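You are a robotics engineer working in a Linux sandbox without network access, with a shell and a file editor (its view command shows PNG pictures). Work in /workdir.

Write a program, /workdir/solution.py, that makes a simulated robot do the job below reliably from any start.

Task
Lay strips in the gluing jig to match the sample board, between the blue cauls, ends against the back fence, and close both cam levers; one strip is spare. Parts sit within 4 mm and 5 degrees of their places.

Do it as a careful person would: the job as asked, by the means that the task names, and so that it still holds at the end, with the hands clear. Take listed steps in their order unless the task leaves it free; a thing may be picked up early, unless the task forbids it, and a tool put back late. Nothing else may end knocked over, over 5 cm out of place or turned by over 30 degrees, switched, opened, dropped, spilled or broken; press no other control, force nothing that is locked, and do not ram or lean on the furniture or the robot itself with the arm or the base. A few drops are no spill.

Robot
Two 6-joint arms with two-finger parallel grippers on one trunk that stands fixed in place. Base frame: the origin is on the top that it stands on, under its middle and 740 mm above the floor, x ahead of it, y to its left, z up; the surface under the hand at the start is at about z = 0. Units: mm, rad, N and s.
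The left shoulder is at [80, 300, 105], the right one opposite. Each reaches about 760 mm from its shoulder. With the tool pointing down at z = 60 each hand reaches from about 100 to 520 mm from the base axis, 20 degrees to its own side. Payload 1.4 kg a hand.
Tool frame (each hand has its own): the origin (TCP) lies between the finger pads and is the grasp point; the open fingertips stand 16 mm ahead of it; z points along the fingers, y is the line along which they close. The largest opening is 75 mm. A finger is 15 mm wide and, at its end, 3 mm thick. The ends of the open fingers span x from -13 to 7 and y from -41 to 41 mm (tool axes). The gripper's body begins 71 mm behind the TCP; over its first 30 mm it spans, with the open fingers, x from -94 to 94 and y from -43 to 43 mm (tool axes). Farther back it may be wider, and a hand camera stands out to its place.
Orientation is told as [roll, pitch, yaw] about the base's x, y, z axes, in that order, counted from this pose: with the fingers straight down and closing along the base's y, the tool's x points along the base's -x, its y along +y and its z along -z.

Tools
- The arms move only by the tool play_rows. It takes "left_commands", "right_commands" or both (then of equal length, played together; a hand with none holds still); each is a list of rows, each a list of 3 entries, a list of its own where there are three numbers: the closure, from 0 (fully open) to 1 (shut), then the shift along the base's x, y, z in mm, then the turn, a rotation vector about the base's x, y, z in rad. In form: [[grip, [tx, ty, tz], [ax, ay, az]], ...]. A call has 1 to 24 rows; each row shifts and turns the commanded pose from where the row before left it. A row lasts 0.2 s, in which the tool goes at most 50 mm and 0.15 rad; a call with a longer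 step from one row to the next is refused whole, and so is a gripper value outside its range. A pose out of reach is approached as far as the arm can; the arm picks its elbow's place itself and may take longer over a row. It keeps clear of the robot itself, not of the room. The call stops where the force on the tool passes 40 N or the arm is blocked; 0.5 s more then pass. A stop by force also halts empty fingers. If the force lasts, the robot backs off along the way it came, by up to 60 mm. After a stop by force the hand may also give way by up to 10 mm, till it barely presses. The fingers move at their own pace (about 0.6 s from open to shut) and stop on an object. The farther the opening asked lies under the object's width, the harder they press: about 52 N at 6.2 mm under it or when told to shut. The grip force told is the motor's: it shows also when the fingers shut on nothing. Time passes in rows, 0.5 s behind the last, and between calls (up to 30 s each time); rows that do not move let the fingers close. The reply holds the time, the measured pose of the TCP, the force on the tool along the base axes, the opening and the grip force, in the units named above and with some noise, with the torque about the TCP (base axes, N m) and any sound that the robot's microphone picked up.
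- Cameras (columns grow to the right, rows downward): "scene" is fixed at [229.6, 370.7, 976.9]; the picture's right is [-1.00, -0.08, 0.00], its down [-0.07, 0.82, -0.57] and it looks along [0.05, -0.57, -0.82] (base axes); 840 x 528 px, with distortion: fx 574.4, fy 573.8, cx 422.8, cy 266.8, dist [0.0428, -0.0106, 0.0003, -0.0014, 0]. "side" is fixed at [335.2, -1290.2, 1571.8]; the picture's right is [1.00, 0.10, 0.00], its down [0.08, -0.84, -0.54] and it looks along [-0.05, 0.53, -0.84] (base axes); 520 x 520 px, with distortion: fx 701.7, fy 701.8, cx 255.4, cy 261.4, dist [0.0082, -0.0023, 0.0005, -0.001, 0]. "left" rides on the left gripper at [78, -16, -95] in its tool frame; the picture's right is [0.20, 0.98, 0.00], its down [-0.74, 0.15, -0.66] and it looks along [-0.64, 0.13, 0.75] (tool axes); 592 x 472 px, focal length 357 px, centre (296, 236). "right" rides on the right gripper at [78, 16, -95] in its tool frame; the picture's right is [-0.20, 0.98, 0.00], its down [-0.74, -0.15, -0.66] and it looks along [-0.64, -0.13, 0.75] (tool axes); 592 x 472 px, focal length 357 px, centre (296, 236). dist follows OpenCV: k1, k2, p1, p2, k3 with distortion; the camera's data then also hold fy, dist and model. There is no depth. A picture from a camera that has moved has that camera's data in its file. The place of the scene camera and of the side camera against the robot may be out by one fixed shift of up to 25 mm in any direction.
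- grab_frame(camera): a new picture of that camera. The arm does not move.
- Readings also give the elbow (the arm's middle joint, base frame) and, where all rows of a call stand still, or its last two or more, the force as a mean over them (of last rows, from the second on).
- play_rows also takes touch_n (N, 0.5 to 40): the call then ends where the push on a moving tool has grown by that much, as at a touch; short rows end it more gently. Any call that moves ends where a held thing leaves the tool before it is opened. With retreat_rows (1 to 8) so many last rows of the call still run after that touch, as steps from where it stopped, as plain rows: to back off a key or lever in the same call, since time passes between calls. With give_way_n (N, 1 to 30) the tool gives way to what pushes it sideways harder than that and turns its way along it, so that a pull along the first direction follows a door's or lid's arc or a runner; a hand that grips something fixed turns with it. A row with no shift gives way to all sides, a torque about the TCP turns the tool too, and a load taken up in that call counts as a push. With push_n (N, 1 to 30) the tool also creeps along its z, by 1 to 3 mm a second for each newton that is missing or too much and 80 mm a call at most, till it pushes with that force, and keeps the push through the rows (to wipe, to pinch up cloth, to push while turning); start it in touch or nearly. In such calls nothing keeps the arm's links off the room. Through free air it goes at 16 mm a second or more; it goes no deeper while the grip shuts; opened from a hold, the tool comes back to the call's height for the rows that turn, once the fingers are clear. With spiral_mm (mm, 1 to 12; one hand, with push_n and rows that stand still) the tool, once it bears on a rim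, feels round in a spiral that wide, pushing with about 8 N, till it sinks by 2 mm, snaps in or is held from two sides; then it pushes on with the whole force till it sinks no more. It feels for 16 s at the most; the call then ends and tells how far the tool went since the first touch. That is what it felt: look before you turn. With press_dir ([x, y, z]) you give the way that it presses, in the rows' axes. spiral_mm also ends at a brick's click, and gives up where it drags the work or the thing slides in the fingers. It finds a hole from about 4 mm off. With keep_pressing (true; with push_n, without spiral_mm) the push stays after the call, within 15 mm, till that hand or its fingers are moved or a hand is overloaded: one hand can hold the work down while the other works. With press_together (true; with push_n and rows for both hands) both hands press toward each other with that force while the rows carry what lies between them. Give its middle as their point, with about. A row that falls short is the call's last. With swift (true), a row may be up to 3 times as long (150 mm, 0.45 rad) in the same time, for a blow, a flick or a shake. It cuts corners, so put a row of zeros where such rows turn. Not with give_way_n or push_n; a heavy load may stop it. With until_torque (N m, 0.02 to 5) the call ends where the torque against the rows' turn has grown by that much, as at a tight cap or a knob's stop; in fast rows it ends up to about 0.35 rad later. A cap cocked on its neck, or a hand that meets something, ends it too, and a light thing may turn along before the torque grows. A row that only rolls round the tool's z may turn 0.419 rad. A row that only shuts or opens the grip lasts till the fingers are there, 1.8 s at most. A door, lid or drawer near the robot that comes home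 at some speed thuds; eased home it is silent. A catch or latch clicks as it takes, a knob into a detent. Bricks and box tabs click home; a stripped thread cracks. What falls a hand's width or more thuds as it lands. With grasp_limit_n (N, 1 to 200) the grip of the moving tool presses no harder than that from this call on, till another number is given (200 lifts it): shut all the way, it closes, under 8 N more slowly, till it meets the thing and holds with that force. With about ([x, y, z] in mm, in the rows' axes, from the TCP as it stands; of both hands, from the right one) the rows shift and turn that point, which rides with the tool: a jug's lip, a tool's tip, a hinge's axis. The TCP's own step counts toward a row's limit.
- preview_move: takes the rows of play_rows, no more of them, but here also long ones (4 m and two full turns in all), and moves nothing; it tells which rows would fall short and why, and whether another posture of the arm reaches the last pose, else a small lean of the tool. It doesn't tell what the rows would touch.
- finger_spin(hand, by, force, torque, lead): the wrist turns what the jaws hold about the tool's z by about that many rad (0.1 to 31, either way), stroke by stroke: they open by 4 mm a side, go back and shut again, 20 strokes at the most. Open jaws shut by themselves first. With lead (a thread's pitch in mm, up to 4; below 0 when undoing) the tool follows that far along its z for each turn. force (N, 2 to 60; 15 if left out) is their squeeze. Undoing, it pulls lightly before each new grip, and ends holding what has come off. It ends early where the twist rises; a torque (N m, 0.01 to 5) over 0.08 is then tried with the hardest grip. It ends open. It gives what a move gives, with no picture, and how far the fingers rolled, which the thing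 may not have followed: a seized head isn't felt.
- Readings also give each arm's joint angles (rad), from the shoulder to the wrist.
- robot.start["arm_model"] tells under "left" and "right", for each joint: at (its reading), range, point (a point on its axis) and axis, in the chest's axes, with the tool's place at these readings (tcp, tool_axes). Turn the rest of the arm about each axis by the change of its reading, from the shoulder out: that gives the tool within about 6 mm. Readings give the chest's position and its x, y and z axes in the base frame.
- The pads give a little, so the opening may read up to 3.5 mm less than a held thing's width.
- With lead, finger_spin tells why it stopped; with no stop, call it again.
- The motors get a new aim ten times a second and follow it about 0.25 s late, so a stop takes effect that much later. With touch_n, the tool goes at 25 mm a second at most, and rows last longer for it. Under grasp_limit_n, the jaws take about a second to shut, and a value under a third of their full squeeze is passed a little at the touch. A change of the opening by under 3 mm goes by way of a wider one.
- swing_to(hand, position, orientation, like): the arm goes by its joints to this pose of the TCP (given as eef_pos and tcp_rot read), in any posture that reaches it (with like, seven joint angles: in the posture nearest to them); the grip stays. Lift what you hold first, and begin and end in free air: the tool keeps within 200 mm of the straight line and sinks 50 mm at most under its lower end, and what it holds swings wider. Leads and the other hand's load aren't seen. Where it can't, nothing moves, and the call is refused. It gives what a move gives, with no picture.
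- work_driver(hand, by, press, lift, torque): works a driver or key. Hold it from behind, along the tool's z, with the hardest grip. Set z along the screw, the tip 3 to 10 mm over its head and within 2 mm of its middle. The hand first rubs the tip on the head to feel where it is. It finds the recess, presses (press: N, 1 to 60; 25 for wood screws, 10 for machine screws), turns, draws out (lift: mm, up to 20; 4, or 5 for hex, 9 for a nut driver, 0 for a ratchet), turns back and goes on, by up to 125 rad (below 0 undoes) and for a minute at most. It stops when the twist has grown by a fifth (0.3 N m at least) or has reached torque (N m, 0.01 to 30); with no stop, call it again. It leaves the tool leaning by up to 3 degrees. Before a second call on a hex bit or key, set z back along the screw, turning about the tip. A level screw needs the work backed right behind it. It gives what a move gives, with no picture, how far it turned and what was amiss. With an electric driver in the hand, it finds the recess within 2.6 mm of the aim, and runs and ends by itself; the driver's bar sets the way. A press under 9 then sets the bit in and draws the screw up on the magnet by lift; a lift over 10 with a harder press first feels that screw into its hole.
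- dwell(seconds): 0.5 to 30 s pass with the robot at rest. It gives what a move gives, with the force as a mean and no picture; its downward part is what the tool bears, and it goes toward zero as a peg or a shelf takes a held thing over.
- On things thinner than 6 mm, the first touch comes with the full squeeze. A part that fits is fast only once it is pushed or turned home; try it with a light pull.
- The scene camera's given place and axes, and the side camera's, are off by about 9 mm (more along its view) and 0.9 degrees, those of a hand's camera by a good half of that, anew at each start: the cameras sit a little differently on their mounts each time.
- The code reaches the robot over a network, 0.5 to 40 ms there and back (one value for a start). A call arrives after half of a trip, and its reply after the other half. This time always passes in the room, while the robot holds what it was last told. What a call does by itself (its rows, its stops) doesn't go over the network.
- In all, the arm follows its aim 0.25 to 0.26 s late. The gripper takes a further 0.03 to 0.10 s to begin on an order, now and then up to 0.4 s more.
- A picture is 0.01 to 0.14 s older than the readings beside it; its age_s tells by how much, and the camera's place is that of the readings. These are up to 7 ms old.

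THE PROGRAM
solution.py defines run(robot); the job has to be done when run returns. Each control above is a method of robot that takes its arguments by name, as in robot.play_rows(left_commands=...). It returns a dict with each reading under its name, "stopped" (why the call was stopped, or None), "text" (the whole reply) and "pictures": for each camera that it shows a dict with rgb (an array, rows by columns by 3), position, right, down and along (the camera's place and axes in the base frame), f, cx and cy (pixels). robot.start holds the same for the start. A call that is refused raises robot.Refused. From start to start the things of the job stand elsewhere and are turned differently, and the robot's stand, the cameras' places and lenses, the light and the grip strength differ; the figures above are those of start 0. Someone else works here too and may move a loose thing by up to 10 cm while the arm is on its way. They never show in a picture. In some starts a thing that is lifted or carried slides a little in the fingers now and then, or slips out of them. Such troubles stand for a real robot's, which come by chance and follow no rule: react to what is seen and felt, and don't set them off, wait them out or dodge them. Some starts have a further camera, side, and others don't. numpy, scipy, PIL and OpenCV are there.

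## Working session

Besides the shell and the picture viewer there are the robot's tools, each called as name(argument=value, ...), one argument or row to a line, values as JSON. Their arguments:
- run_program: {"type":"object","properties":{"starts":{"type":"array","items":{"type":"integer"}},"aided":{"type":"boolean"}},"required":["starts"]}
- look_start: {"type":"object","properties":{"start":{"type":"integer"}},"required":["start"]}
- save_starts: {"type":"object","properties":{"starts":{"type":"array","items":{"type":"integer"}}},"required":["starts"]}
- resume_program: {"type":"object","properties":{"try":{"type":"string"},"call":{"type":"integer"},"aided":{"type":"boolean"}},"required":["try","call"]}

Start 0 reads:
clock: 0.0
left_eef_pos: [396.9, 293.7, 115.3]
left_tcp_rot: [-0.012, 0.012, 0.009]
left_force: [0.1, -0.4, 0.2]
left_wrist_torque: [0.02, 0.0, -0.02]
left_width: 74.9
left_finger_force: 0.1
left_joint angles: [0.01, 0.436, 0.0, 1.332, 1.384, 1.559, 0.017]
left_elbow: [190.9, 300.0, 344.8]
right_eef_pos: [187.3, -631.0, 117.0]
right_tcp_rot: [-0.007, 0.007, -0.021]
right_force: [0.4, -0.8, -0.2]
right_wrist_torque: [-0.02, 0.03, -0.03]
right_width: 75.0
right_finger_force: 0.2
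right_joint angles: [-1.091, 0.393, 0.0, 1.386, 1.361, 1.58, -1.07]
right_elbow: [117.0, -406.3, 349.1]
chest position: [-0.0, -0.0, 105.0]
chest axes: [[1.0, 0.0, 0.0], [0.0, 1.0, 0.0], [0.0, 0.0, 1.0]]
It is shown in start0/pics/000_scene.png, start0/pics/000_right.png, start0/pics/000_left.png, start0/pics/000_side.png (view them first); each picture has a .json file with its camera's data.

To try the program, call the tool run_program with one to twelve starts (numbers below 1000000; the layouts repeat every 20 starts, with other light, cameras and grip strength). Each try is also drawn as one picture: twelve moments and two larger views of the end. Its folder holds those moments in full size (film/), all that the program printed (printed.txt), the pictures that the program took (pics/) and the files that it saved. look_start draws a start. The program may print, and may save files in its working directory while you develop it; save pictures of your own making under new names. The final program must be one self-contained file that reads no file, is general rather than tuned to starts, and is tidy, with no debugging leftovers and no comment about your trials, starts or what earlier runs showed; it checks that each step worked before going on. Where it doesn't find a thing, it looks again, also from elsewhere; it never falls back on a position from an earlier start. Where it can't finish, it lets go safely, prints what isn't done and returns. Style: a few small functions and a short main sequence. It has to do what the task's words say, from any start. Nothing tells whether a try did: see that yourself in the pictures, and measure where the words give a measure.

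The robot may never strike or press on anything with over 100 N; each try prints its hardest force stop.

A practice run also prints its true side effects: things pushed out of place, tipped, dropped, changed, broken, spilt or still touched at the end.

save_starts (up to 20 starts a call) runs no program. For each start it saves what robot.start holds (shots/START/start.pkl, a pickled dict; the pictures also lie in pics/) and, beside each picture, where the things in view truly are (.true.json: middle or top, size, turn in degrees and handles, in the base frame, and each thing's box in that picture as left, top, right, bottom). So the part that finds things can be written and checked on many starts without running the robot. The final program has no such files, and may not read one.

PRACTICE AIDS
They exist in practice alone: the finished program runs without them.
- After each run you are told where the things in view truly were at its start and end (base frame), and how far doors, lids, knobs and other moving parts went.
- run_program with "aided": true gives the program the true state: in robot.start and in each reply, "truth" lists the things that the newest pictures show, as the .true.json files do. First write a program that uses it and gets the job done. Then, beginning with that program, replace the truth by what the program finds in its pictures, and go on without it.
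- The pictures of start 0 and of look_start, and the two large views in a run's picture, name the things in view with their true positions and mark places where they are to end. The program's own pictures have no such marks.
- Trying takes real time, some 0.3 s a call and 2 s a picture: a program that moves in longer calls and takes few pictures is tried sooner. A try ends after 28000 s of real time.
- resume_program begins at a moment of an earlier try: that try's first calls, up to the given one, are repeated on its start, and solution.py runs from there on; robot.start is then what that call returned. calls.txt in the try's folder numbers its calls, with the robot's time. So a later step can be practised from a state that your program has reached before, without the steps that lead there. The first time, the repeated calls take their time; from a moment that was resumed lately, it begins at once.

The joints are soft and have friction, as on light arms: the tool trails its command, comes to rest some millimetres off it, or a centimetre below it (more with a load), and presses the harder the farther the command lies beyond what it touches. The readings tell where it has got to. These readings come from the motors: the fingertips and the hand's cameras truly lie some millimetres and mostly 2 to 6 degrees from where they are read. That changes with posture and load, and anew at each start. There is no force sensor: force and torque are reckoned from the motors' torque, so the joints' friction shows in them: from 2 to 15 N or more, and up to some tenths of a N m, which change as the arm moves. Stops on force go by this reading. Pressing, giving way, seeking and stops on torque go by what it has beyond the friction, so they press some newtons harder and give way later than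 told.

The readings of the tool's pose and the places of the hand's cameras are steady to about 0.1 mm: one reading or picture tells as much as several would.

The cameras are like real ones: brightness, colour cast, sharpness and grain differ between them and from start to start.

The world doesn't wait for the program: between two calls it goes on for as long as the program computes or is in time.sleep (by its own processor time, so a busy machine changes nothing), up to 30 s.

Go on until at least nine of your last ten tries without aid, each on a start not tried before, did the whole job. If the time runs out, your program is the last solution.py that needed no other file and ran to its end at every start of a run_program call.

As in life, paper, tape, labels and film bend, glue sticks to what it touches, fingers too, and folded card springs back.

```bash
cd /workdir; ls -laR . | head -50; cat start0/pics/*.json; nproc; python3 -V
```

```text
.:
total 16
drwxr-xr-x  4 agent agent 4096 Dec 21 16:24 .
drwxr-xr-x 22 root  root  4096 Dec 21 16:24 ..
drwxr-xr-x  2 agent agent 4096 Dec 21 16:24 pics
drwxr-xr-x  3 agent agent 4096 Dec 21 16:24 start0

./pics:
total 8
drwxr-xr-x 2 agent agent 4096 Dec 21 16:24 .
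drwxr-xr-x 4 agent agent 4096 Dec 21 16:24 ..

./start0:
total 12
drwxr-xr-x 3 agent agent 4096 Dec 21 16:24 .
drwxr-xr-x 4 agent agent 4096 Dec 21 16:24 ..
drwxr-xr-x 2 agent agent 4096 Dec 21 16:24 pics

./start0/pics:
total 1528
drwxr-xr-x 2 agent agent   4096 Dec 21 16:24 .
drwxr-xr-x 3 agent agent   4096 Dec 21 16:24 ..
-rw-r--r-- 1 agent agent    196 Jan  1  1970 000_left.json
-rw-r--r-- 1 agent agent 306381 Jan  1  1970 000_left.png
-rw-r--r-- 1 agent agent    198 Jan  1  1970 000_right.json
-rw-r--r-- 1 agent agent 333895 Jan  1  1970 000_right.png
-rw-r--r-- 1 agent agent    275 Jan  1  1970 000_scene.json
-rw-r--r-- 1 agent agent 533658 Jan  1  1970 000_scene.png
-rw-r--r-- 1 agent agent    275 Jan  1  1970 000_side.json
-rw-r--r-- 1 agent agent 357221 Jan  1  1970 000_side.png
{"position": [321.5, 278.3, 210.0], "right": [-0.2111, 0.9774, -0.0102], "down": [0.7446, 0.1675, 0.6461], "along": [0.6332, 0.1288, -0.7632], "f": 357.2, "cx": 296.0, "cy": 236.0, "age_s": 0.043}{"position": [110.8, -612.6, 213.8], "right": [0.2231, 0.9747, -0.0076], "down": [0.7399, -0.1643, 0.6523], "along": [0.6346, -0.1512, -0.7579], "f": 357.2, "cx": 296.0, "cy": 236.0, "age_s": 0.054}{"position": [229.6, 370.7, 976.9], "right": [-0.9968, -0.0796, 0.0], "down": [-0.0656, 0.8208, -0.5674], "along": [0.0452, -0.5656, -0.8234], "f": 574.4, "cx": 422.8, "cy": 266.8, "fy": 573.8, "dist": [0.0428, -0.0106, 0.0003, -0.0014, 0], "model": "radial", "age_s": 0.089}{"position": [335.2, -1290.2, 1571.8], "right": [0.9954, 0.0954, 0.0], "down": [0.0805, -0.8396, -0.5372], "along": [-0.0513, 0.5348, -0.8434], "f": 701.7, "cx": 255.4, "cy": 261.4, "fy": 701.8, "dist": [0.0082, -0.0023, 0.0005, -0.001, 0], "model": "radial", "age_s": 0.105}2
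Python 3.13.15
```

View /workdir/start0/pics/000_scene.png

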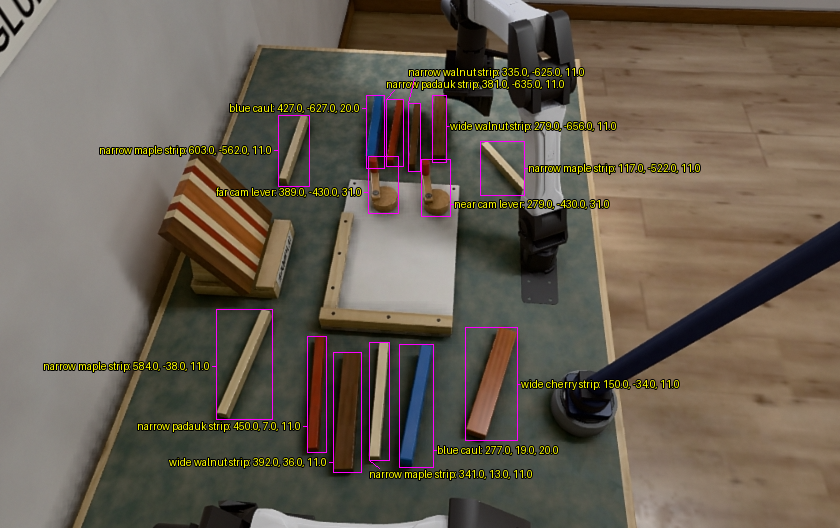

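View /workdir/start0/pics/000_right.png

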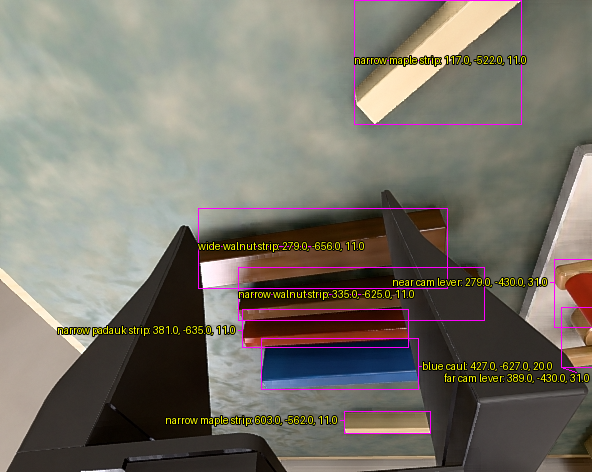

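View /workdir/start0/pics/000_left.png

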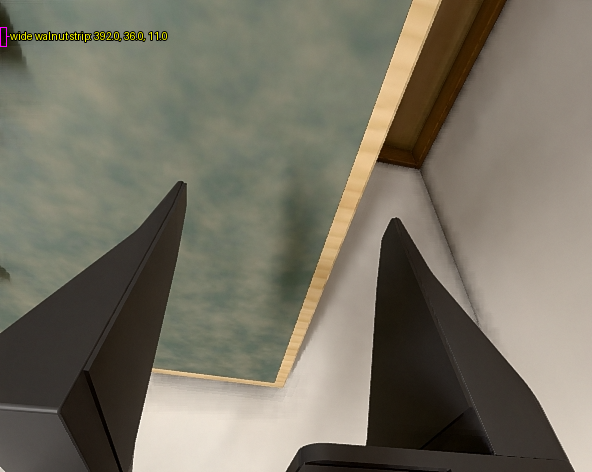

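View /workdir/start0/pics/000_side.png

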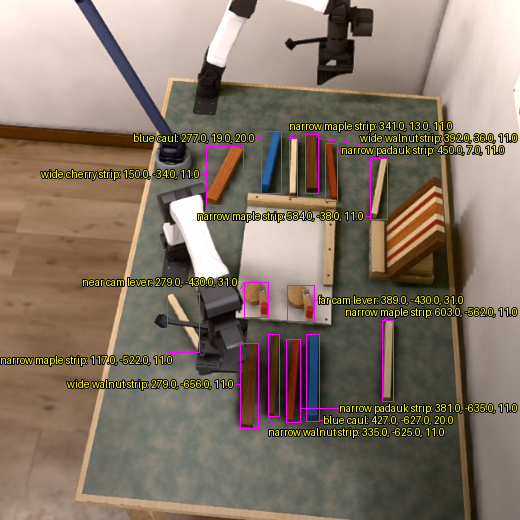

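save_starts(
  starts=[0,1,2,3,4,5,6,7,8,9,10,11,12,13,14,15,16,17,18,19],
)

```text
shots/0: start.pkl, pics/000_scene.true.json, pics/000_right.true.json, pics/000_left.true.json, pics/000_side.true.json
shots/1: start.pkl, pics/000_scene.true.json, pics/000_right.true.json, pics/000_left.true.json, pics/000_side.true.json
shots/2: start.pkl, pics/000_scene.true.json, pics/000_right.true.json, pics/000_left.true.json, pics/000_side.true.json
shots/3: start.pkl, pics/000_scene.true.json, pics/000_right.true.json, pics/000_left.true.json, pics/000_side.true.json
shots/4: start.pkl, pics/000_scene.true.json, pics/000_right.true.json, pics/000_left.true.json, pics/000_side.true.json
shots/5: start.pkl, pics/000_scene.true.json, pics/000_right.true.json, pics/000_left.true.json, pics/000_side.true.json
shots/6: start.pkl, pics/000_scene.true.json, pics/000_right.true.json, pics/000_left.true.json, pics/000_side.true.json
shots/7: start.pkl, pics/000_scene.true.json, pics/000_right.true.json, pics/000_left.true.json, pics/000_side.true.json
shots/8: start.pkl, pics/000_scene.true.json, pics/000_right.true.json, pics/000_left.true.json, pics/000_side.true.json
shots/9: start.pkl, pics/000_scene.true.json, pics/000_right.true.json, pics/000_left.true.json, pics/000_side.true.json
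shots/10: start.pkl, pics/000_scene.true.json, pics/000_right.true.json, pics/000_left.true.json, pics/000_side.true.json
shots/11: start.pkl, pics/000_scene.true.json, pics/000_right.true.json, pics/000_left.true.json, pics/000_side.true.json
shots/12: start.pkl, pics/000_scene.true.json, pics/000_right.true.json, pics/000_left.true.json, pics/000_side.true.json
shots/13: start.pkl, pics/000_scene.true.json, pics/000_right.true.json, pics/000_left.true.json, pics/000_side.true.json
shots/14: start.pkl, pics/000_scene.true.json, pics/000_right.true.json, pics/000_left.true.json, pics/000_side.true.json
shots/15: start.pkl, pics/000_scene.true.json, pics/000_right.true.json, pics/000_left.true.json, pics/000_side.true.json
shots/16: start.pkl, pics/000_scene.true.json, pics/000_right.true.json, pics/000_left.true.json, pics/000_side.true.json
shots/17: start.pkl, pics/000_scene.true.json, pics/000_right.true.json, pics/000_left.true.json, pics/000_side.true.json
shots/18: start.pkl, pics/000_scene.true.json, pics/000_right.true.json, pics/000_left.true.json, pics/000_side.true.json
shots/19: start.pkl, pics/000_scene.true.json, pics/000_right.true.json, pics/000_left.true.json, pics/000_side.true.json
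```

look_start(
  start=1,
)

```text
clock: 0.0
left_eef_pos: [397.6, 293.4, 113.4]
left_tcp_rot: [-0.012, 0.011, 0.007]
left_force: [0.2, -0.3, -0.1]
left_wrist_torque: [-0.03, -0.02, -0.01]
left_width: 75.2
left_finger_force: 0.1
left_joint angles: [0.01, 0.438, 0.0, 1.335, 1.377, 1.559, 0.019]
left_elbow: [191.5, 299.9, 342.5]
right_eef_pos: [187.4, -630.9, 116.6]
right_tcp_rot: [-0.003, 0.006, -0.017]
right_force: [0.3, -0.1, -0.2]
right_wrist_torque: [0.02, 0.0, 0.03]
right_width: 75.2
right_finger_force: 0.1
right_joint angles: [-1.091, 0.393, 0.0, 1.388, 1.361, 1.578, -1.073]
right_elbow: [114.5, -407.5, 349.5]
chest position: [-0.3, 0.1, 104.9]
chest axes: [[1.0, 0.0, 0.0], [0.0, 1.0, 0.0], [0.0, 0.0, 1.0]]
pictures: runs/002_start1/pics/000_scene.png, runs/002_start1/pics/000_right.png, runs/002_start1/pics/000_left.png, runs/002_start1/pics/000_side.png
```

```bash
cd /workdir; ls -R shots/0 shots/1 runs; cat shots/0/pics/000_scene.true.json; echo; python3 -c "
import pickle
s=pickle.load(open('shots/0/start.pkl','rb'))
for k,v in s.items():
    if k=='pictures':
        for c,p in v.items(): print(c,{a:(b if a!='rgb' else b.shape) for a,b in p.items()})
    else: print(k,v)
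"; pip list 2>/dev/null
```

```text
runs:
002_start1

runs/002_start1:
pics

runs/002_start1/pics:
000_left.json
000_left.png
000_right.json
000_right.png
000_scene.json
000_scene.png
000_side.json
000_side.png

shots/0:
pics
start.pkl

shots/0/pics:
000_left.json
000_left.png
000_left.true.json
000_right.json
000_right.png
000_right.true.json
000_scene.json
000_scene.png
000_scene.true.json
000_side.json
000_side.png
000_side.true.json

shots/1:
pics
start.pkl

shots/1/pics:
000_left.json
000_left.png
000_left.true.json
000_right.json
000_right.png
000_right.true.json
000_scene.json
000_scene.png
000_scene.true.json
000_side.json
000_side.png
000_side.true.json
{"time_s": 0.0, "things": [{"name": "blue caul", "centre": [277.0, 19.0, 20.0], "size": [20.0, 200.0, 40.0], "yaw": -5.0, "tilt": 0, "foot_top_z": [0.0, 40.0], "box": [399, 344, 433, 467]}, {"name": "wide walnut strip", "centre": [279.0, -656.0, 11.0], "size": [30.0, 200.0, 22.0], "yaw": 2.0, "tilt": 0, "foot_top_z": [0.0, 22.0], "box": [432, 95, 446, 162]}, {"name": "narrow maple strip", "centre": [341.0, 13.0, 11.0], "size": [16.0, 200.0, 22.0], "yaw": 2.0, "tilt": 0, "foot_top_z": [0.0, 22.0], "box": [369, 342, 389, 460]}, {"name": "narrow padauk strip", "centre": [381.0, -635.0, 11.0], "size": [16.0, 200.0, 22.0], "yaw": 179.0, "tilt": 0, "foot_top_z": [0.0, 22.0], "box": [386, 99, 403, 166]}, {"name": "narrow maple strip", "centre": [584.0, -38.0, 11.0], "size": [16.0, 200.0, 22.0], "yaw": -8.0, "tilt": 0, "foot_top_z": [0.0, 22.0], "box": [216, 309, 272, 419]}, {"name": "wide cherry strip", "centre": [150.0, -34.0, 11.0], "size": [34.0, 200.0, 22.0], "yaw": -16.0, "tilt": 0, "foot_top_z": [0.0, 22.0], "box": [465, 327, 517, 440]}, {"name": "narrow maple strip", "centre": [117.0, -522.0, 11.0], "size": [16.0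, 200.0, 22.0], "yaw": 35.0, "tilt": 0, "foot_top_z": [0.0, 22.0], "box": [480, 141, 524, 195]}, {"name": "narrow padauk strip", "centre": [450.0, 7.0, 11.0], "size": [16.0, 200.0, 22.0], "yaw": 7.0, "tilt": 0, "foot_top_z": [0.0, 22.0], "box": [307, 336, 326, 452]}, {"name": "narrow maple strip", "centre": [603.0, -562.0, 11.0], "size": [16.0, 200.0, 22.0], "yaw": -3.0, "tilt": 0, "foot_top_z": [0.0, 22.0], "box": [278, 115, 309, 186]}, {"name": "wide walnut strip", "centre": [392.0, 36.0, 11.0], "size": [30.0, 200.0, 22.0], "yaw": 4.0, "tilt": 0, "foot_top_z": [0.0, 22.0], "box": [333, 352, 361, 472]}, {"name": "blue caul", "centre": [427.0, -627.0, 20.0], "size": [20.0, 200.0, 40.0], "yaw": 1.0, "tilt": 0, "foot_top_z": [0.0, 40.0], "box": [366, 95, 384, 168]}, {"name": "narrow walnut strip", "centre": [335.0, -625.0, 11.0], "size": [16.0, 200.0, 22.0], "yaw": 1.0, "tilt": 0, "foot_top_z": [0.0, 22.0], "box": [408, 103, 420, 171]}, {"name": "near cam lever", "centre": [279.0, -430.0, 31.0], "handles": [[299.0, -479.0, 64.0]], "moves": "turns", "axis": [0.0, 0.0, -1.0], "pivot": [288.0, -416.0, 24.0], "now": 0.0, "shut_open": [0.0, 100.0], "box": [421, 159, 450, 216]}, {"name": "far cam lever", "centre": [389.0, -430.0, 31.0], "handles": [[409.0, -479.0, 64.0]], "moves": "turns", "axis": [0.0, 0.0, -1.0], "pivot": [398.0, -416.0, 24.0], "now": 0.0, "shut_open": [0.0, 100.0], "box": [368, 156, 398, 213]}]}
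stopped None
text clock: 0.0
left_eef_pos: [396.9, 293.7, 115.3]
left_tcp_rot: [-0.012, 0.012, 0.009]
left_force: [0.1, -0.4, 0.2]
left_wrist_torque: [0.02, 0.0, -0.02]
left_width: 74.9
left_finger_force: 0.1
left_joint angles: [0.01, 0.436, 0.0, 1.332, 1.384, 1.559, 0.017]
left_elbow: [190.9, 300.0, 344.8]
right_eef_pos: [187.3, -631.0, 117.0]
right_tcp_rot: [-0.007, 0.007, -0.021]
right_force: [0.4, -0.8, -0.2]
right_wrist_torque: [-0.02, 0.03, -0.03]
right_width: 75.0
right_finger_force: 0.2
right_joint angles: [-1.091, 0.393, 0.0, 1.386, 1.361, 1.58, -1.07]
right_elbow: [117.0, -406.3, 349.1]
chest position: [-0.0, -0.0, 105.0]
chest axes: [[1.0, 0.0, 0.0], [0.0, 1.0, 0.0], [0.0, 0.0, 1.0]]
clock 0.0
left_eef_pos [396.9, 293.7, 115.3]
left_tcp_rot [-0.012, 0.012, 0.009]
left_force [0.1, -0.4, 0.2]
left_wrist_torque [0.02, 0.0, -0.02]
left_width 74.9
left_finger_force 0.1
left_joint angles [0.01, 0.436, 0.0, 1.332, 1.384, 1.559, 0.017]
left_elbow [190.9, 300.0, 344.8]
right_eef_pos [187.3, -631.0, 117.0]
right_tcp_rot [-0.007, 0.007, -0.021]
right_force [0.4, -0.8, -0.2]
right_wrist_torque [-0.02, 0.03, -0.03]
right_width 75.0
right_finger_force 0.2
right_joint angles [-1.091, 0.393, 0.0, 1.386, 1.361, 1.58, -1.07]
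right_elbow [117.0, -406.3, 349.1]
chest position [-0.0, -0.0, 105.0]
chest axes [[1.0, 0.0, 0.0], [0.0, 1.0, 0.0], [0.0, 0.0, 1.0]]
scene {'position': array([229.6, 370.7, 976.9]), 'right': array([-0.9968, -0.0796,  0.    ]), 'down': array([-0.0656,  0.8208, -0.5674]), 'along': array([ 0.0452, -0.5656, -0.8234]), 'f': 574.4, 'cx': 422.8, 'cy': 266.8, 'fy': 573.8, 'dist': array([ 0.0428, -0.0106,  0.0003, -0.0014,  0.    ]), 'model': 'radial', 'age_s': 0.089, 'rgb': (528, 840, 3)}
right {'position': array([ 110.8, -612.6,  213.8]), 'right': array([ 0.2231,  0.9747, -0.0076]), 'down': array([ 0.7399, -0.1643,  0.6523]), 'along': array([ 0.6346, -0.1512, -0.7579]), 'f': 357.2, 'cx': 296.0, 'cy': 236.0, 'age_s': 0.054, 'rgb': (472, 592, 3)}
left {'position': array([321.5, 278.3, 210. ]), 'right': array([-0.2111,  0.9774, -0.0102]), 'down': array([0.7446, 0.1675, 0.6461]), 'along': array([ 0.6332,  0.1288, -0.7632]), 'f': 357.2, 'cx': 296.0, 'cy': 236.0, 'age_s': 0.043, 'rgb': (472, 592, 3)}
side {'position': array([  335.2, -1290.2,  1571.8]), 'right': array([0.9954, 0.0954, 0.    ]), 'down': array([ 0.0805, -0.8396, -0.5372]), 'along': array([-0.0513,  0.5348, -0.8434]), 'f': 701.7, 'cx': 255.4, 'cy': 261.4, 'fy': 701.8, 'dist': array([ 0.0082, -0.0023,  0.0005, -0.001 ,  0.    ]), 'model': 'radial', 'age_s': 0.105, 'rgb': (520, 520, 3)}
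arm_model {'left': {'at': [0.00977, 0.43668, 0.0, 1.33186, 1.38474, 1.55788, 0.01798], 'range': [[-2.58309, 3.01942], [-1.53589, 2.05949], [0.0, 0.0], [0.03491, 3.05433], [-1.53589, 1.53589], [0.03491, 3.10669], [-2.05949, 2.05949]], 'point': [[60.0, 300.0, -40.9], [80.0, 299.8, 0.0], [80.0, 299.8, 0.0], [191.7, 298.7, 239.3], [443.7, 296.2, 249.9], [482.3, 295.9, 175.5], [442.4, 295.8, 140.6]], 'axis': [[0.0, 0.0, -1.0], [0.0098, 1.0, 0.0], [0.0, 0.0, 0.0], [0.0098, 1.0, 0.0], [0.0098, 1.0, 0.0], [0.9999, -0.0098, -0.0117], [0.0118, 0.0128, 0.9999]], 'slides': [False, False, False, False, False, False, False], 'tcp': [396.8, 293.8, 10.2], 'tool_axes': [[-0.9999, -0.0081, 0.0119], [-0.0083, 0.9999, -0.0127], [-0.0118, -0.0128, -0.9999]]}, 'right': {'at': [-1.09066, 0.39305, 0.0, 1.38562, 1.36118, 1.58022, -1.06989], 'range': [[-2.58309, 3.01942], [-1.53589, 2.05949], [0.0, 0.0], [0.03491, 3.05433], [-1.53589, 1.53589], [0.03491, 3.10669], [-2.05949, 2.05949]], 'point': [[60.0, -300.0, -40.9], [69.3, -317.7, 0.0], [69.3, -317.7, 0.0], [116.0, -407.4, 243.9], [232.4, -631.0, 252.1], [250.7, -666.2, 178.1], [232.2, -631.3, 142.8]], 'axis': [[0.0, 0.0, 1.0], [0.8869, 0.4619, 0.0], [0.0, 0.0, 0.0], [0.8869, 0.4619, 0.0], [0.8869, 0.4619, 0.0], [-0.4619, 0.8869, -0.0019], [-0.0075, -0.006, -1.0]], 'slides': [False, False, False, False, False, False, False], 'tcp': [187.2, -631.2, 12.1], 'tool_axes': [[-0.9998, 0.0208, 0.0074], [0.0208, 0.9998, -0.0062], [-0.0075, -0.006, -1.0]]}}
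```

View /workdir/runs/002_start1/pics/000_scene.png

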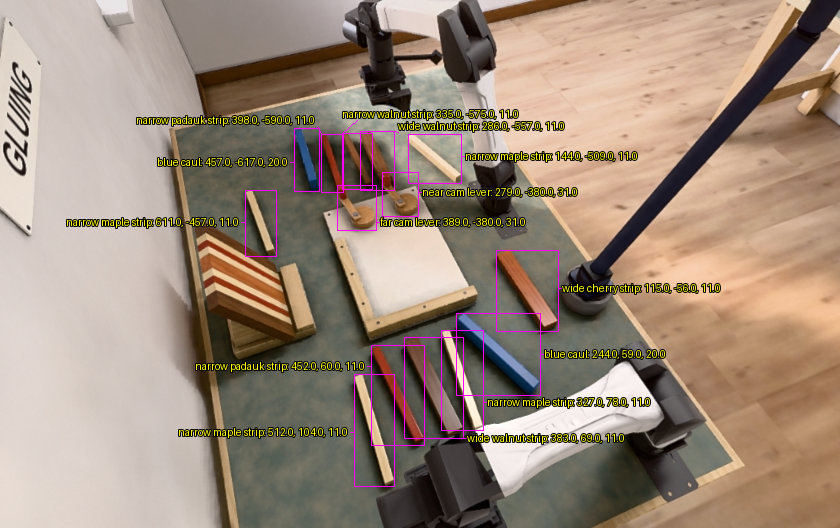

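```bash
cd /workdir; mkdir -p dev view; cat > dev/mont.py <<'E'
import sys, cv2, numpy as np
def mont(files, cols, out, scale=1.0, labels=None):
    ims=[cv2.imread(f) if isinstance(f,str) else f for f in files]
    ims=[cv2.resize(i,None,fx=scale,fy=scale,interpolation=cv2.INTER_AREA if scale<1 else cv2.INTER_CUBIC) for i in ims]
    h=max(i.shape[0] for i in ims); w=max(i.shape[1] for i in ims)
    rows=(len(ims)+cols-1)//cols
    M=np.zeros((rows*h,cols*w,3),np.uint8)
    for k,i in enumerate(ims):
        i=i.copy()
        if labels: cv2.putText(i,str(labels[k]),(5,20),0,0.6,(0,255,255),2)
        M[k//cols*h:k//cols*h+i.shape[0],k%cols*w:k%cols*w+i.shape[1]]=i
    cv2.imwrite(out,M)
E
python3 -c "
import sys; sys.path.insert(0,'dev')
from mont import *
for j in range(0,20,6):
    r=list(range(j,min(j+6,20)))
    mont([f'shots/{i}/pics/000_scene.png' for i in r],2,f'view/m{j}.png',1.0,r)
"
python3 - <<'E'
import json,pickle
for i in range(20):
    s=pickle.load(open(f'/workdir/shots/{i}/start.pkl','rb'))
    print(i,list(s['pictures']), s['pictures']['scene']['position'], s['pictures']['scene']['f'], s['pictures']['scene']['rgb'].shape, s['left_eef_pos'], s['right_eef_pos'], s['chest position'])
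    t={}
    for c in s['pictures']:
        for th in json.load(open(f'/workdir/shots/{i}/pics/000_{c}.true.json'))['things']:
            t[(th['name'],tuple(th['centre']))]=th
    print('   ', '; '.join(f"{th['name'].replace(' strip','').replace('narrow','n').replace('wide','w')} {th['centre'][0]:.0f},{th['centre'][1]:.0f},{((th.get('yaw',0)+90)%180)-90:.0f}" for th in sorted(t.values(),key=lambda t:(t['centre'][1]>-250,t['centre'][0]))))
E
```

```text
0 ['scene', 'right', 'left', 'side'] [229.6 370.7 976.9] 574.4 (528, 840, 3) [396.9, 293.7, 115.3] [187.3, -631.0, 117.0] [-0.0, -0.0, 105.0]
    n maple 117,-522,35; w walnut 279,-656,2; near cam lever 279,-430,0; n walnut 335,-625,1; n padauk 381,-635,-1; far cam lever 389,-430,0; blue caul 427,-627,1; n maple 603,-562,-3; w cherry 150,-34,-16; blue caul 277,19,-5; n maple 341,13,2; w walnut 392,36,4; n padauk 450,7,7; n maple 584,-38,-8
1 ['scene', 'right', 'left', 'side'] [519.2 387.5 919.1] 490.2 (528, 840, 3) [397.6, 293.4, 113.4] [187.4, -630.9, 116.6] [-0.3, 0.1, 104.9]
    n maple 144,-509,17; near cam lever 279,-380,0; w walnut 286,-557,-2; n walnut 335,-575,1; far cam lever 389,-380,0; n padauk 398,-590,-3; blue caul 457,-617,-3; n maple 611,-457,3; w cherry 115,-56,2; blue caul 244,59,21; n maple 327,78,-6; w walnut 383,69,3; n padauk 452,60,5; n maple 512,104,-2
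2 ['scene', 'right', 'left', 'side'] [ 114.4 -693.2  983.9] 537.0 (528, 840, 3) [398.7, 293.9, 113.6] [207.4, -515.6, 122.2] [0.1, 0.2, 104.9]
    n maple 166,-447,-31; w walnut 272,-460,-2; near cam lever 279,-280,0; n walnut 335,-475,1; n padauk 384,-501,7; far cam lever 389,-280,0; blue caul 451,-525,-5; n maple 599,-331,-6; w cherry 167,63,-9; blue caul 257,196,-4; n maple 310,213,-7; w walnut 387,188,1; n padauk 439,172,0; n maple 572,262,17
3 ['scene', 'right', 'left', 'side'] [ 302.4 -877.8  852.1] 476.2 (528, 840, 3) [397.5, 293.1, 112.5] [178.2, -530.6, 121.7] [0.1, 0.0, 104.9]
    n maple 126,-461,-8; w walnut 278,-514,-5; near cam lever 279,-330,0; n walnut 335,-525,1; n padauk 375,-572,2; far cam lever 389,-330,0; blue caul 433,-503,-1; n maple 634,-418,11; w cherry 215,130,-15; blue caul 288,126,2; n maple 342,122,4; w walnut 396,170,-3; n padauk 467,107,8; n maple 601,123,7
4 ['scene', 'right', 'left', 'side'] [  292.3 -1389.7  1394.7] 702.5 (528, 840, 3) [397.7, 293.6, 113.7] [187.2, -629.9, 116.5] [0.0, -0.3, 105.0]
    w walnut 167,-521,10; n maple 243,-591,3; near cam lever 279,-380,0; n walnut 335,-575,1; n padauk 384,-568,-4; far cam lever 389,-380,0; blue caul 433,-593,-2; n maple 585,-474,9; w cherry 130,7,2; blue caul 229,46,-19; n maple 308,120,-8; w walnut 387,72,7; n padauk 452,60,6; n maple 547,153,-11
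5 ['scene', 'right', 'left', 'side'] [  226.4 -1104.5  1163.5] 655.1 (528, 840, 3) [397.6, 293.0, 112.6] [186.6, -629.3, 116.6] [-0.1, -0.0, 104.9]
    n maple 135,-542,-32; w walnut 275,-584,2; near cam lever 279,-380,0; n walnut 335,-575,1; far cam lever 389,-380,0; n padauk 394,-586,9; blue caul 454,-616,0; n maple 577,-433,30; w cherry 113,-33,6; blue caul 213,69,19; n maple 293,101,-4; w walnut 395,78,-3; n padauk 466,93,1; n maple 558,53,30
6 ['scene', 'right', 'left', 'side'] [-314.3 -604.  1019.1] 702.5 (528, 840, 3) [187.5, 629.8, 107.1] [398.6, -294.8, 121.5] [0.1, -0.2, 104.9]
    w cherry 106,525,-31; n maple 182,18,29; blue caul 253,607,-21; near cam lever 279,120,0; w walnut 284,-64,2; n walnut 335,-75,1; n maple 341,588,-4; far cam lever 389,120,0; w walnut 396,601,3; n padauk 398,-73,-10; n padauk 461,610,2; n maple 545,549,-4; blue caul 552,27,7; n maple 634,-22,10
7 ['scene', 'right', 'left', 'side'] [-227.1  334.7  819.3] 533.6 (528, 840, 3) [397.6, 293.7, 114.6] [186.5, -629.0, 116.7] [-0.1, 0.1, 105.0]
    n maple 106,-575,-9; w walnut 226,-602,-2; near cam lever 229,-380,0; n walnut 285,-575,1; n padauk 325,-552,3; far cam lever 339,-380,0; blue caul 415,-559,2; n maple 545,-438,-31; w cherry 107,69,14; blue caul 220,68,-17; n maple 294,110,4; w walnut 341,80,0; n padauk 409,91,0; n maple 554,10,31
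8 ['scene', 'right', 'left', 'side'] [ 375.8 -959.3  824.2] 474.3 (528, 840, 3) [397.6, 293.3, 112.9] [398.4, -293.8, 121.5] [-0.1, -0.1, 104.9]
    n maple 40,-544,-10; w walnut 175,-652,-3; near cam lever 179,-430,0; n walnut 235,-625,1; far cam lever 289,-430,0; n padauk 304,-586,2; blue caul 350,-616,1; n maple 444,-592,12; striped sample board 553,-255,-90; w cherry 110,43,5; blue caul 186,75,-7; n maple 248,19,-1; w walnut 295,14,-4; n padauk 348,30,2; n maple 467,11,-3
9 ['scene', 'right', 'left', 'side'] [ 373.3 -813.4  917.1] 470.1 (528, 840, 3) [398.7, 294.0, 112.3] [187.2, -630.7, 116.2] [0.0, -0.1, 105.0]
    w walnut 172,-491,-8; n maple 272,-545,-17; near cam lever 279,-330,0; n walnut 335,-525,1; far cam lever 389,-330,0; n padauk 395,-510,7; blue caul 462,-539,1; n maple 574,-539,-10; w cherry 181,27,-7; blue caul 280,118,-9; n maple 338,131,2; w walnut 393,117,-5; n padauk 443,113,0; n maple 520,-46,7
10 ['scene', 'right', 'left', 'side'] [   70.6 -1698.8  1153.6] 702.5 (528, 840, 3) [397.9, 293.4, 112.9] [398.3, -293.6, 121.3] [0.0, -0.0, 105.0]
    n maple 132,-564,-8; w walnut 279,-567,-6; near cam lever 279,-380,0; n walnut 335,-575,1; n padauk 380,-702,6; far cam lever 389,-380,0; blue caul 447,-561,-8; n maple 618,-522,28; w cherry 142,-23,-21; blue caul 261,91,21; n maple 335,75,1; w walnut 387,93,-5; n padauk 443,67,2; n maple 604,97,23; striped sample board 653,-205,-90
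11 ['scene', 'right', 'left', 'side'] [ 332.7 -983.4  755.8] 485.6 (528, 840, 3) [397.2, 292.6, 113.9] [186.7, -629.1, 117.1] [0.1, -0.1, 105.0]
    n maple 65,-512,38; near cam lever 229,-380,0; w walnut 232,-577,6; n walnut 285,-575,1; n padauk 327,-560,1; far cam lever 339,-380,0; blue caul 395,-598,11; n maple 568,-443,2; w cherry 151,102,20; blue caul 242,77,0; n maple 285,75,1; w walnut 334,57,4; n padauk 406,116,5; n maple 486,110,11
12 ['scene', 'right', 'left', 'side'] [  402.7 -1021.    682.1] 510.6 (528, 840, 3) [398.6, 293.5, 112.8] [187.2, -628.3, 116.5] [-0.2, 0.0, 105.0]
    n maple 220,-583,2; near cam lever 279,-380,0; w walnut 286,-600,-3; n walnut 335,-575,1; n padauk 369,-599,0; far cam lever 389,-380,0; blue caul 439,-558,-1; n maple 602,-511,19; w cherry 154,47,-22; blue caul 274,74,-3; n maple 322,66,5; w walnut 384,83,2; n maple 442,65,-3; n padauk 566,51,-10
13 ['scene', 'right', 'left', 'side'] [-364.   544.1 1067.8] 702.5 (528, 840, 3) [398.6, 294.1, 113.7] [186.6, -629.2, 116.8] [-0.0, -0.0, 105.1]
    n maple 122,-571,5; w walnut 279,-585,-5; near cam lever 279,-380,0; n walnut 335,-575,1; n padauk 373,-579,-2; far cam lever 389,-380,0; blue caul 438,-596,4; n maple 538,-523,-34; w cherry 189,-7,-25; blue caul 277,112,2; n maple 346,91,-1; w walnut 401,63,-2; n padauk 448,53,1; n maple 589,29,-19
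14 ['scene', 'right', 'left', 'side'] [101.1 953.  775.6] 488.9 (528, 840, 3) [397.6, 292.8, 115.5] [398.4, -294.7, 122.9] [0.1, 0.1, 105.1]
    w cherry 65,490,-37; n maple 113,-24,-3; near cam lever 229,170,0; w walnut 237,-50,2; blue caul 239,625,3; n maple 285,625,1; n walnut 285,-25,1; w walnut 339,615,4; far cam lever 339,170,0; n padauk 361,-39,-6; n padauk 393,603,-1; n maple 407,-18,-1; n maple 479,573,-1; blue caul 501,38,4; striped sample board 603,345,-90
15 ['scene', 'right', 'left', 'side'] [ 494.  -929.2 1230.7] 626.4 (528, 840, 3) [397.4, 293.5, 106.2] [397.5, -294.3, 120.9] [-0.0, -0.0, 104.9]
    n maple 165,-583,-11; near cam lever 229,-380,0; w walnut 237,-566,4; n walnut 285,-575,1; n padauk 338,-591,7; far cam lever 339,-380,0; blue caul 395,-575,2; n maple 486,-505,-24; w cherry 138,57,5; blue caul 242,117,-3; n maple 310,79,0; w walnut 352,119,-1; n padauk 395,75,2; n maple 460,45,-5; striped sample board 603,-205,-90
16 ['scene', 'right', 'left', 'side'] [  37.7 -421.3  843.7] 537.1 (528, 840, 3) [187.1, 630.5, 106.6] [398.2, -294.0, 121.5] [-0.0, -0.1, 105.0]
    w cherry 150,528,6; n maple 186,-66,-8; blue caul 215,602,2; w walnut 272,-114,-4; near cam lever 279,120,0; n maple 321,585,-9; n walnut 335,-75,1; w walnut 381,590,3; n padauk 385,-81,-1; far cam lever 389,120,0; n maple 424,-111,3; n padauk 435,566,4; blue caul 554,-104,-11; n maple 625,508,26
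17 ['scene', 'right', 'left', 'side'] [324.9 921.2 822.7] 483.7 (528, 840, 3) [186.9, 629.5, 107.6] [398.2, -294.2, 121.4] [-0.0, 0.1, 105.2]
    n maple 151,98,40; w cherry 154,556,-46; w walnut 272,-115,2; near cam lever 279,120,0; blue caul 281,618,-10; n walnut 335,-75,1; n maple 344,595,0; far cam lever 389,120,0; n padauk 393,-94,-1; w walnut 401,582,1; blue caul 450,-54,-3; n padauk 461,595,-2; n maple 561,-49,-18; n maple 596,518,-23
18 ['scene', 'right', 'left', 'side'] [-213.9 -392.1  755. ] 619.9 (528, 840, 3) [186.9, 630.9, 105.2] [398.8, -293.7, 121.1] [-0.0, -0.0, 105.0]
    w cherry 130,569,-24; n maple 161,-41,-49; blue caul 242,590,0; near cam lever 279,120,0; w walnut 289,-52,-3; n walnut 335,-75,1; w walnut 383,609,4; far cam lever 389,120,0; n padauk 436,-75,-14; n maple 451,559,3; n maple 500,-107,-2; n maple 523,585,2; blue caul 565,46,5; n padauk 567,549,5
19 ['scene', 'right', 'left', 'side'] [ 355.4 1084.8  703.1] 500.3 (528, 840, 3) [187.1, 630.5, 106.9] [398.2, -293.5, 121.7] [0.1, 0.1, 105.0]
    w cherry 162,564,-25; n maple 176,-44,-4; near cam lever 279,120,0; w walnut 280,-75,-2; blue caul 295,607,-2; n walnut 335,-75,1; n maple 339,579,4; n padauk 379,-107,1; far cam lever 389,120,0; w walnut 397,600,-7; n padauk 456,671,1; blue caul 457,-149,-1; n maple 601,20,31; n maple 622,541,7
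```

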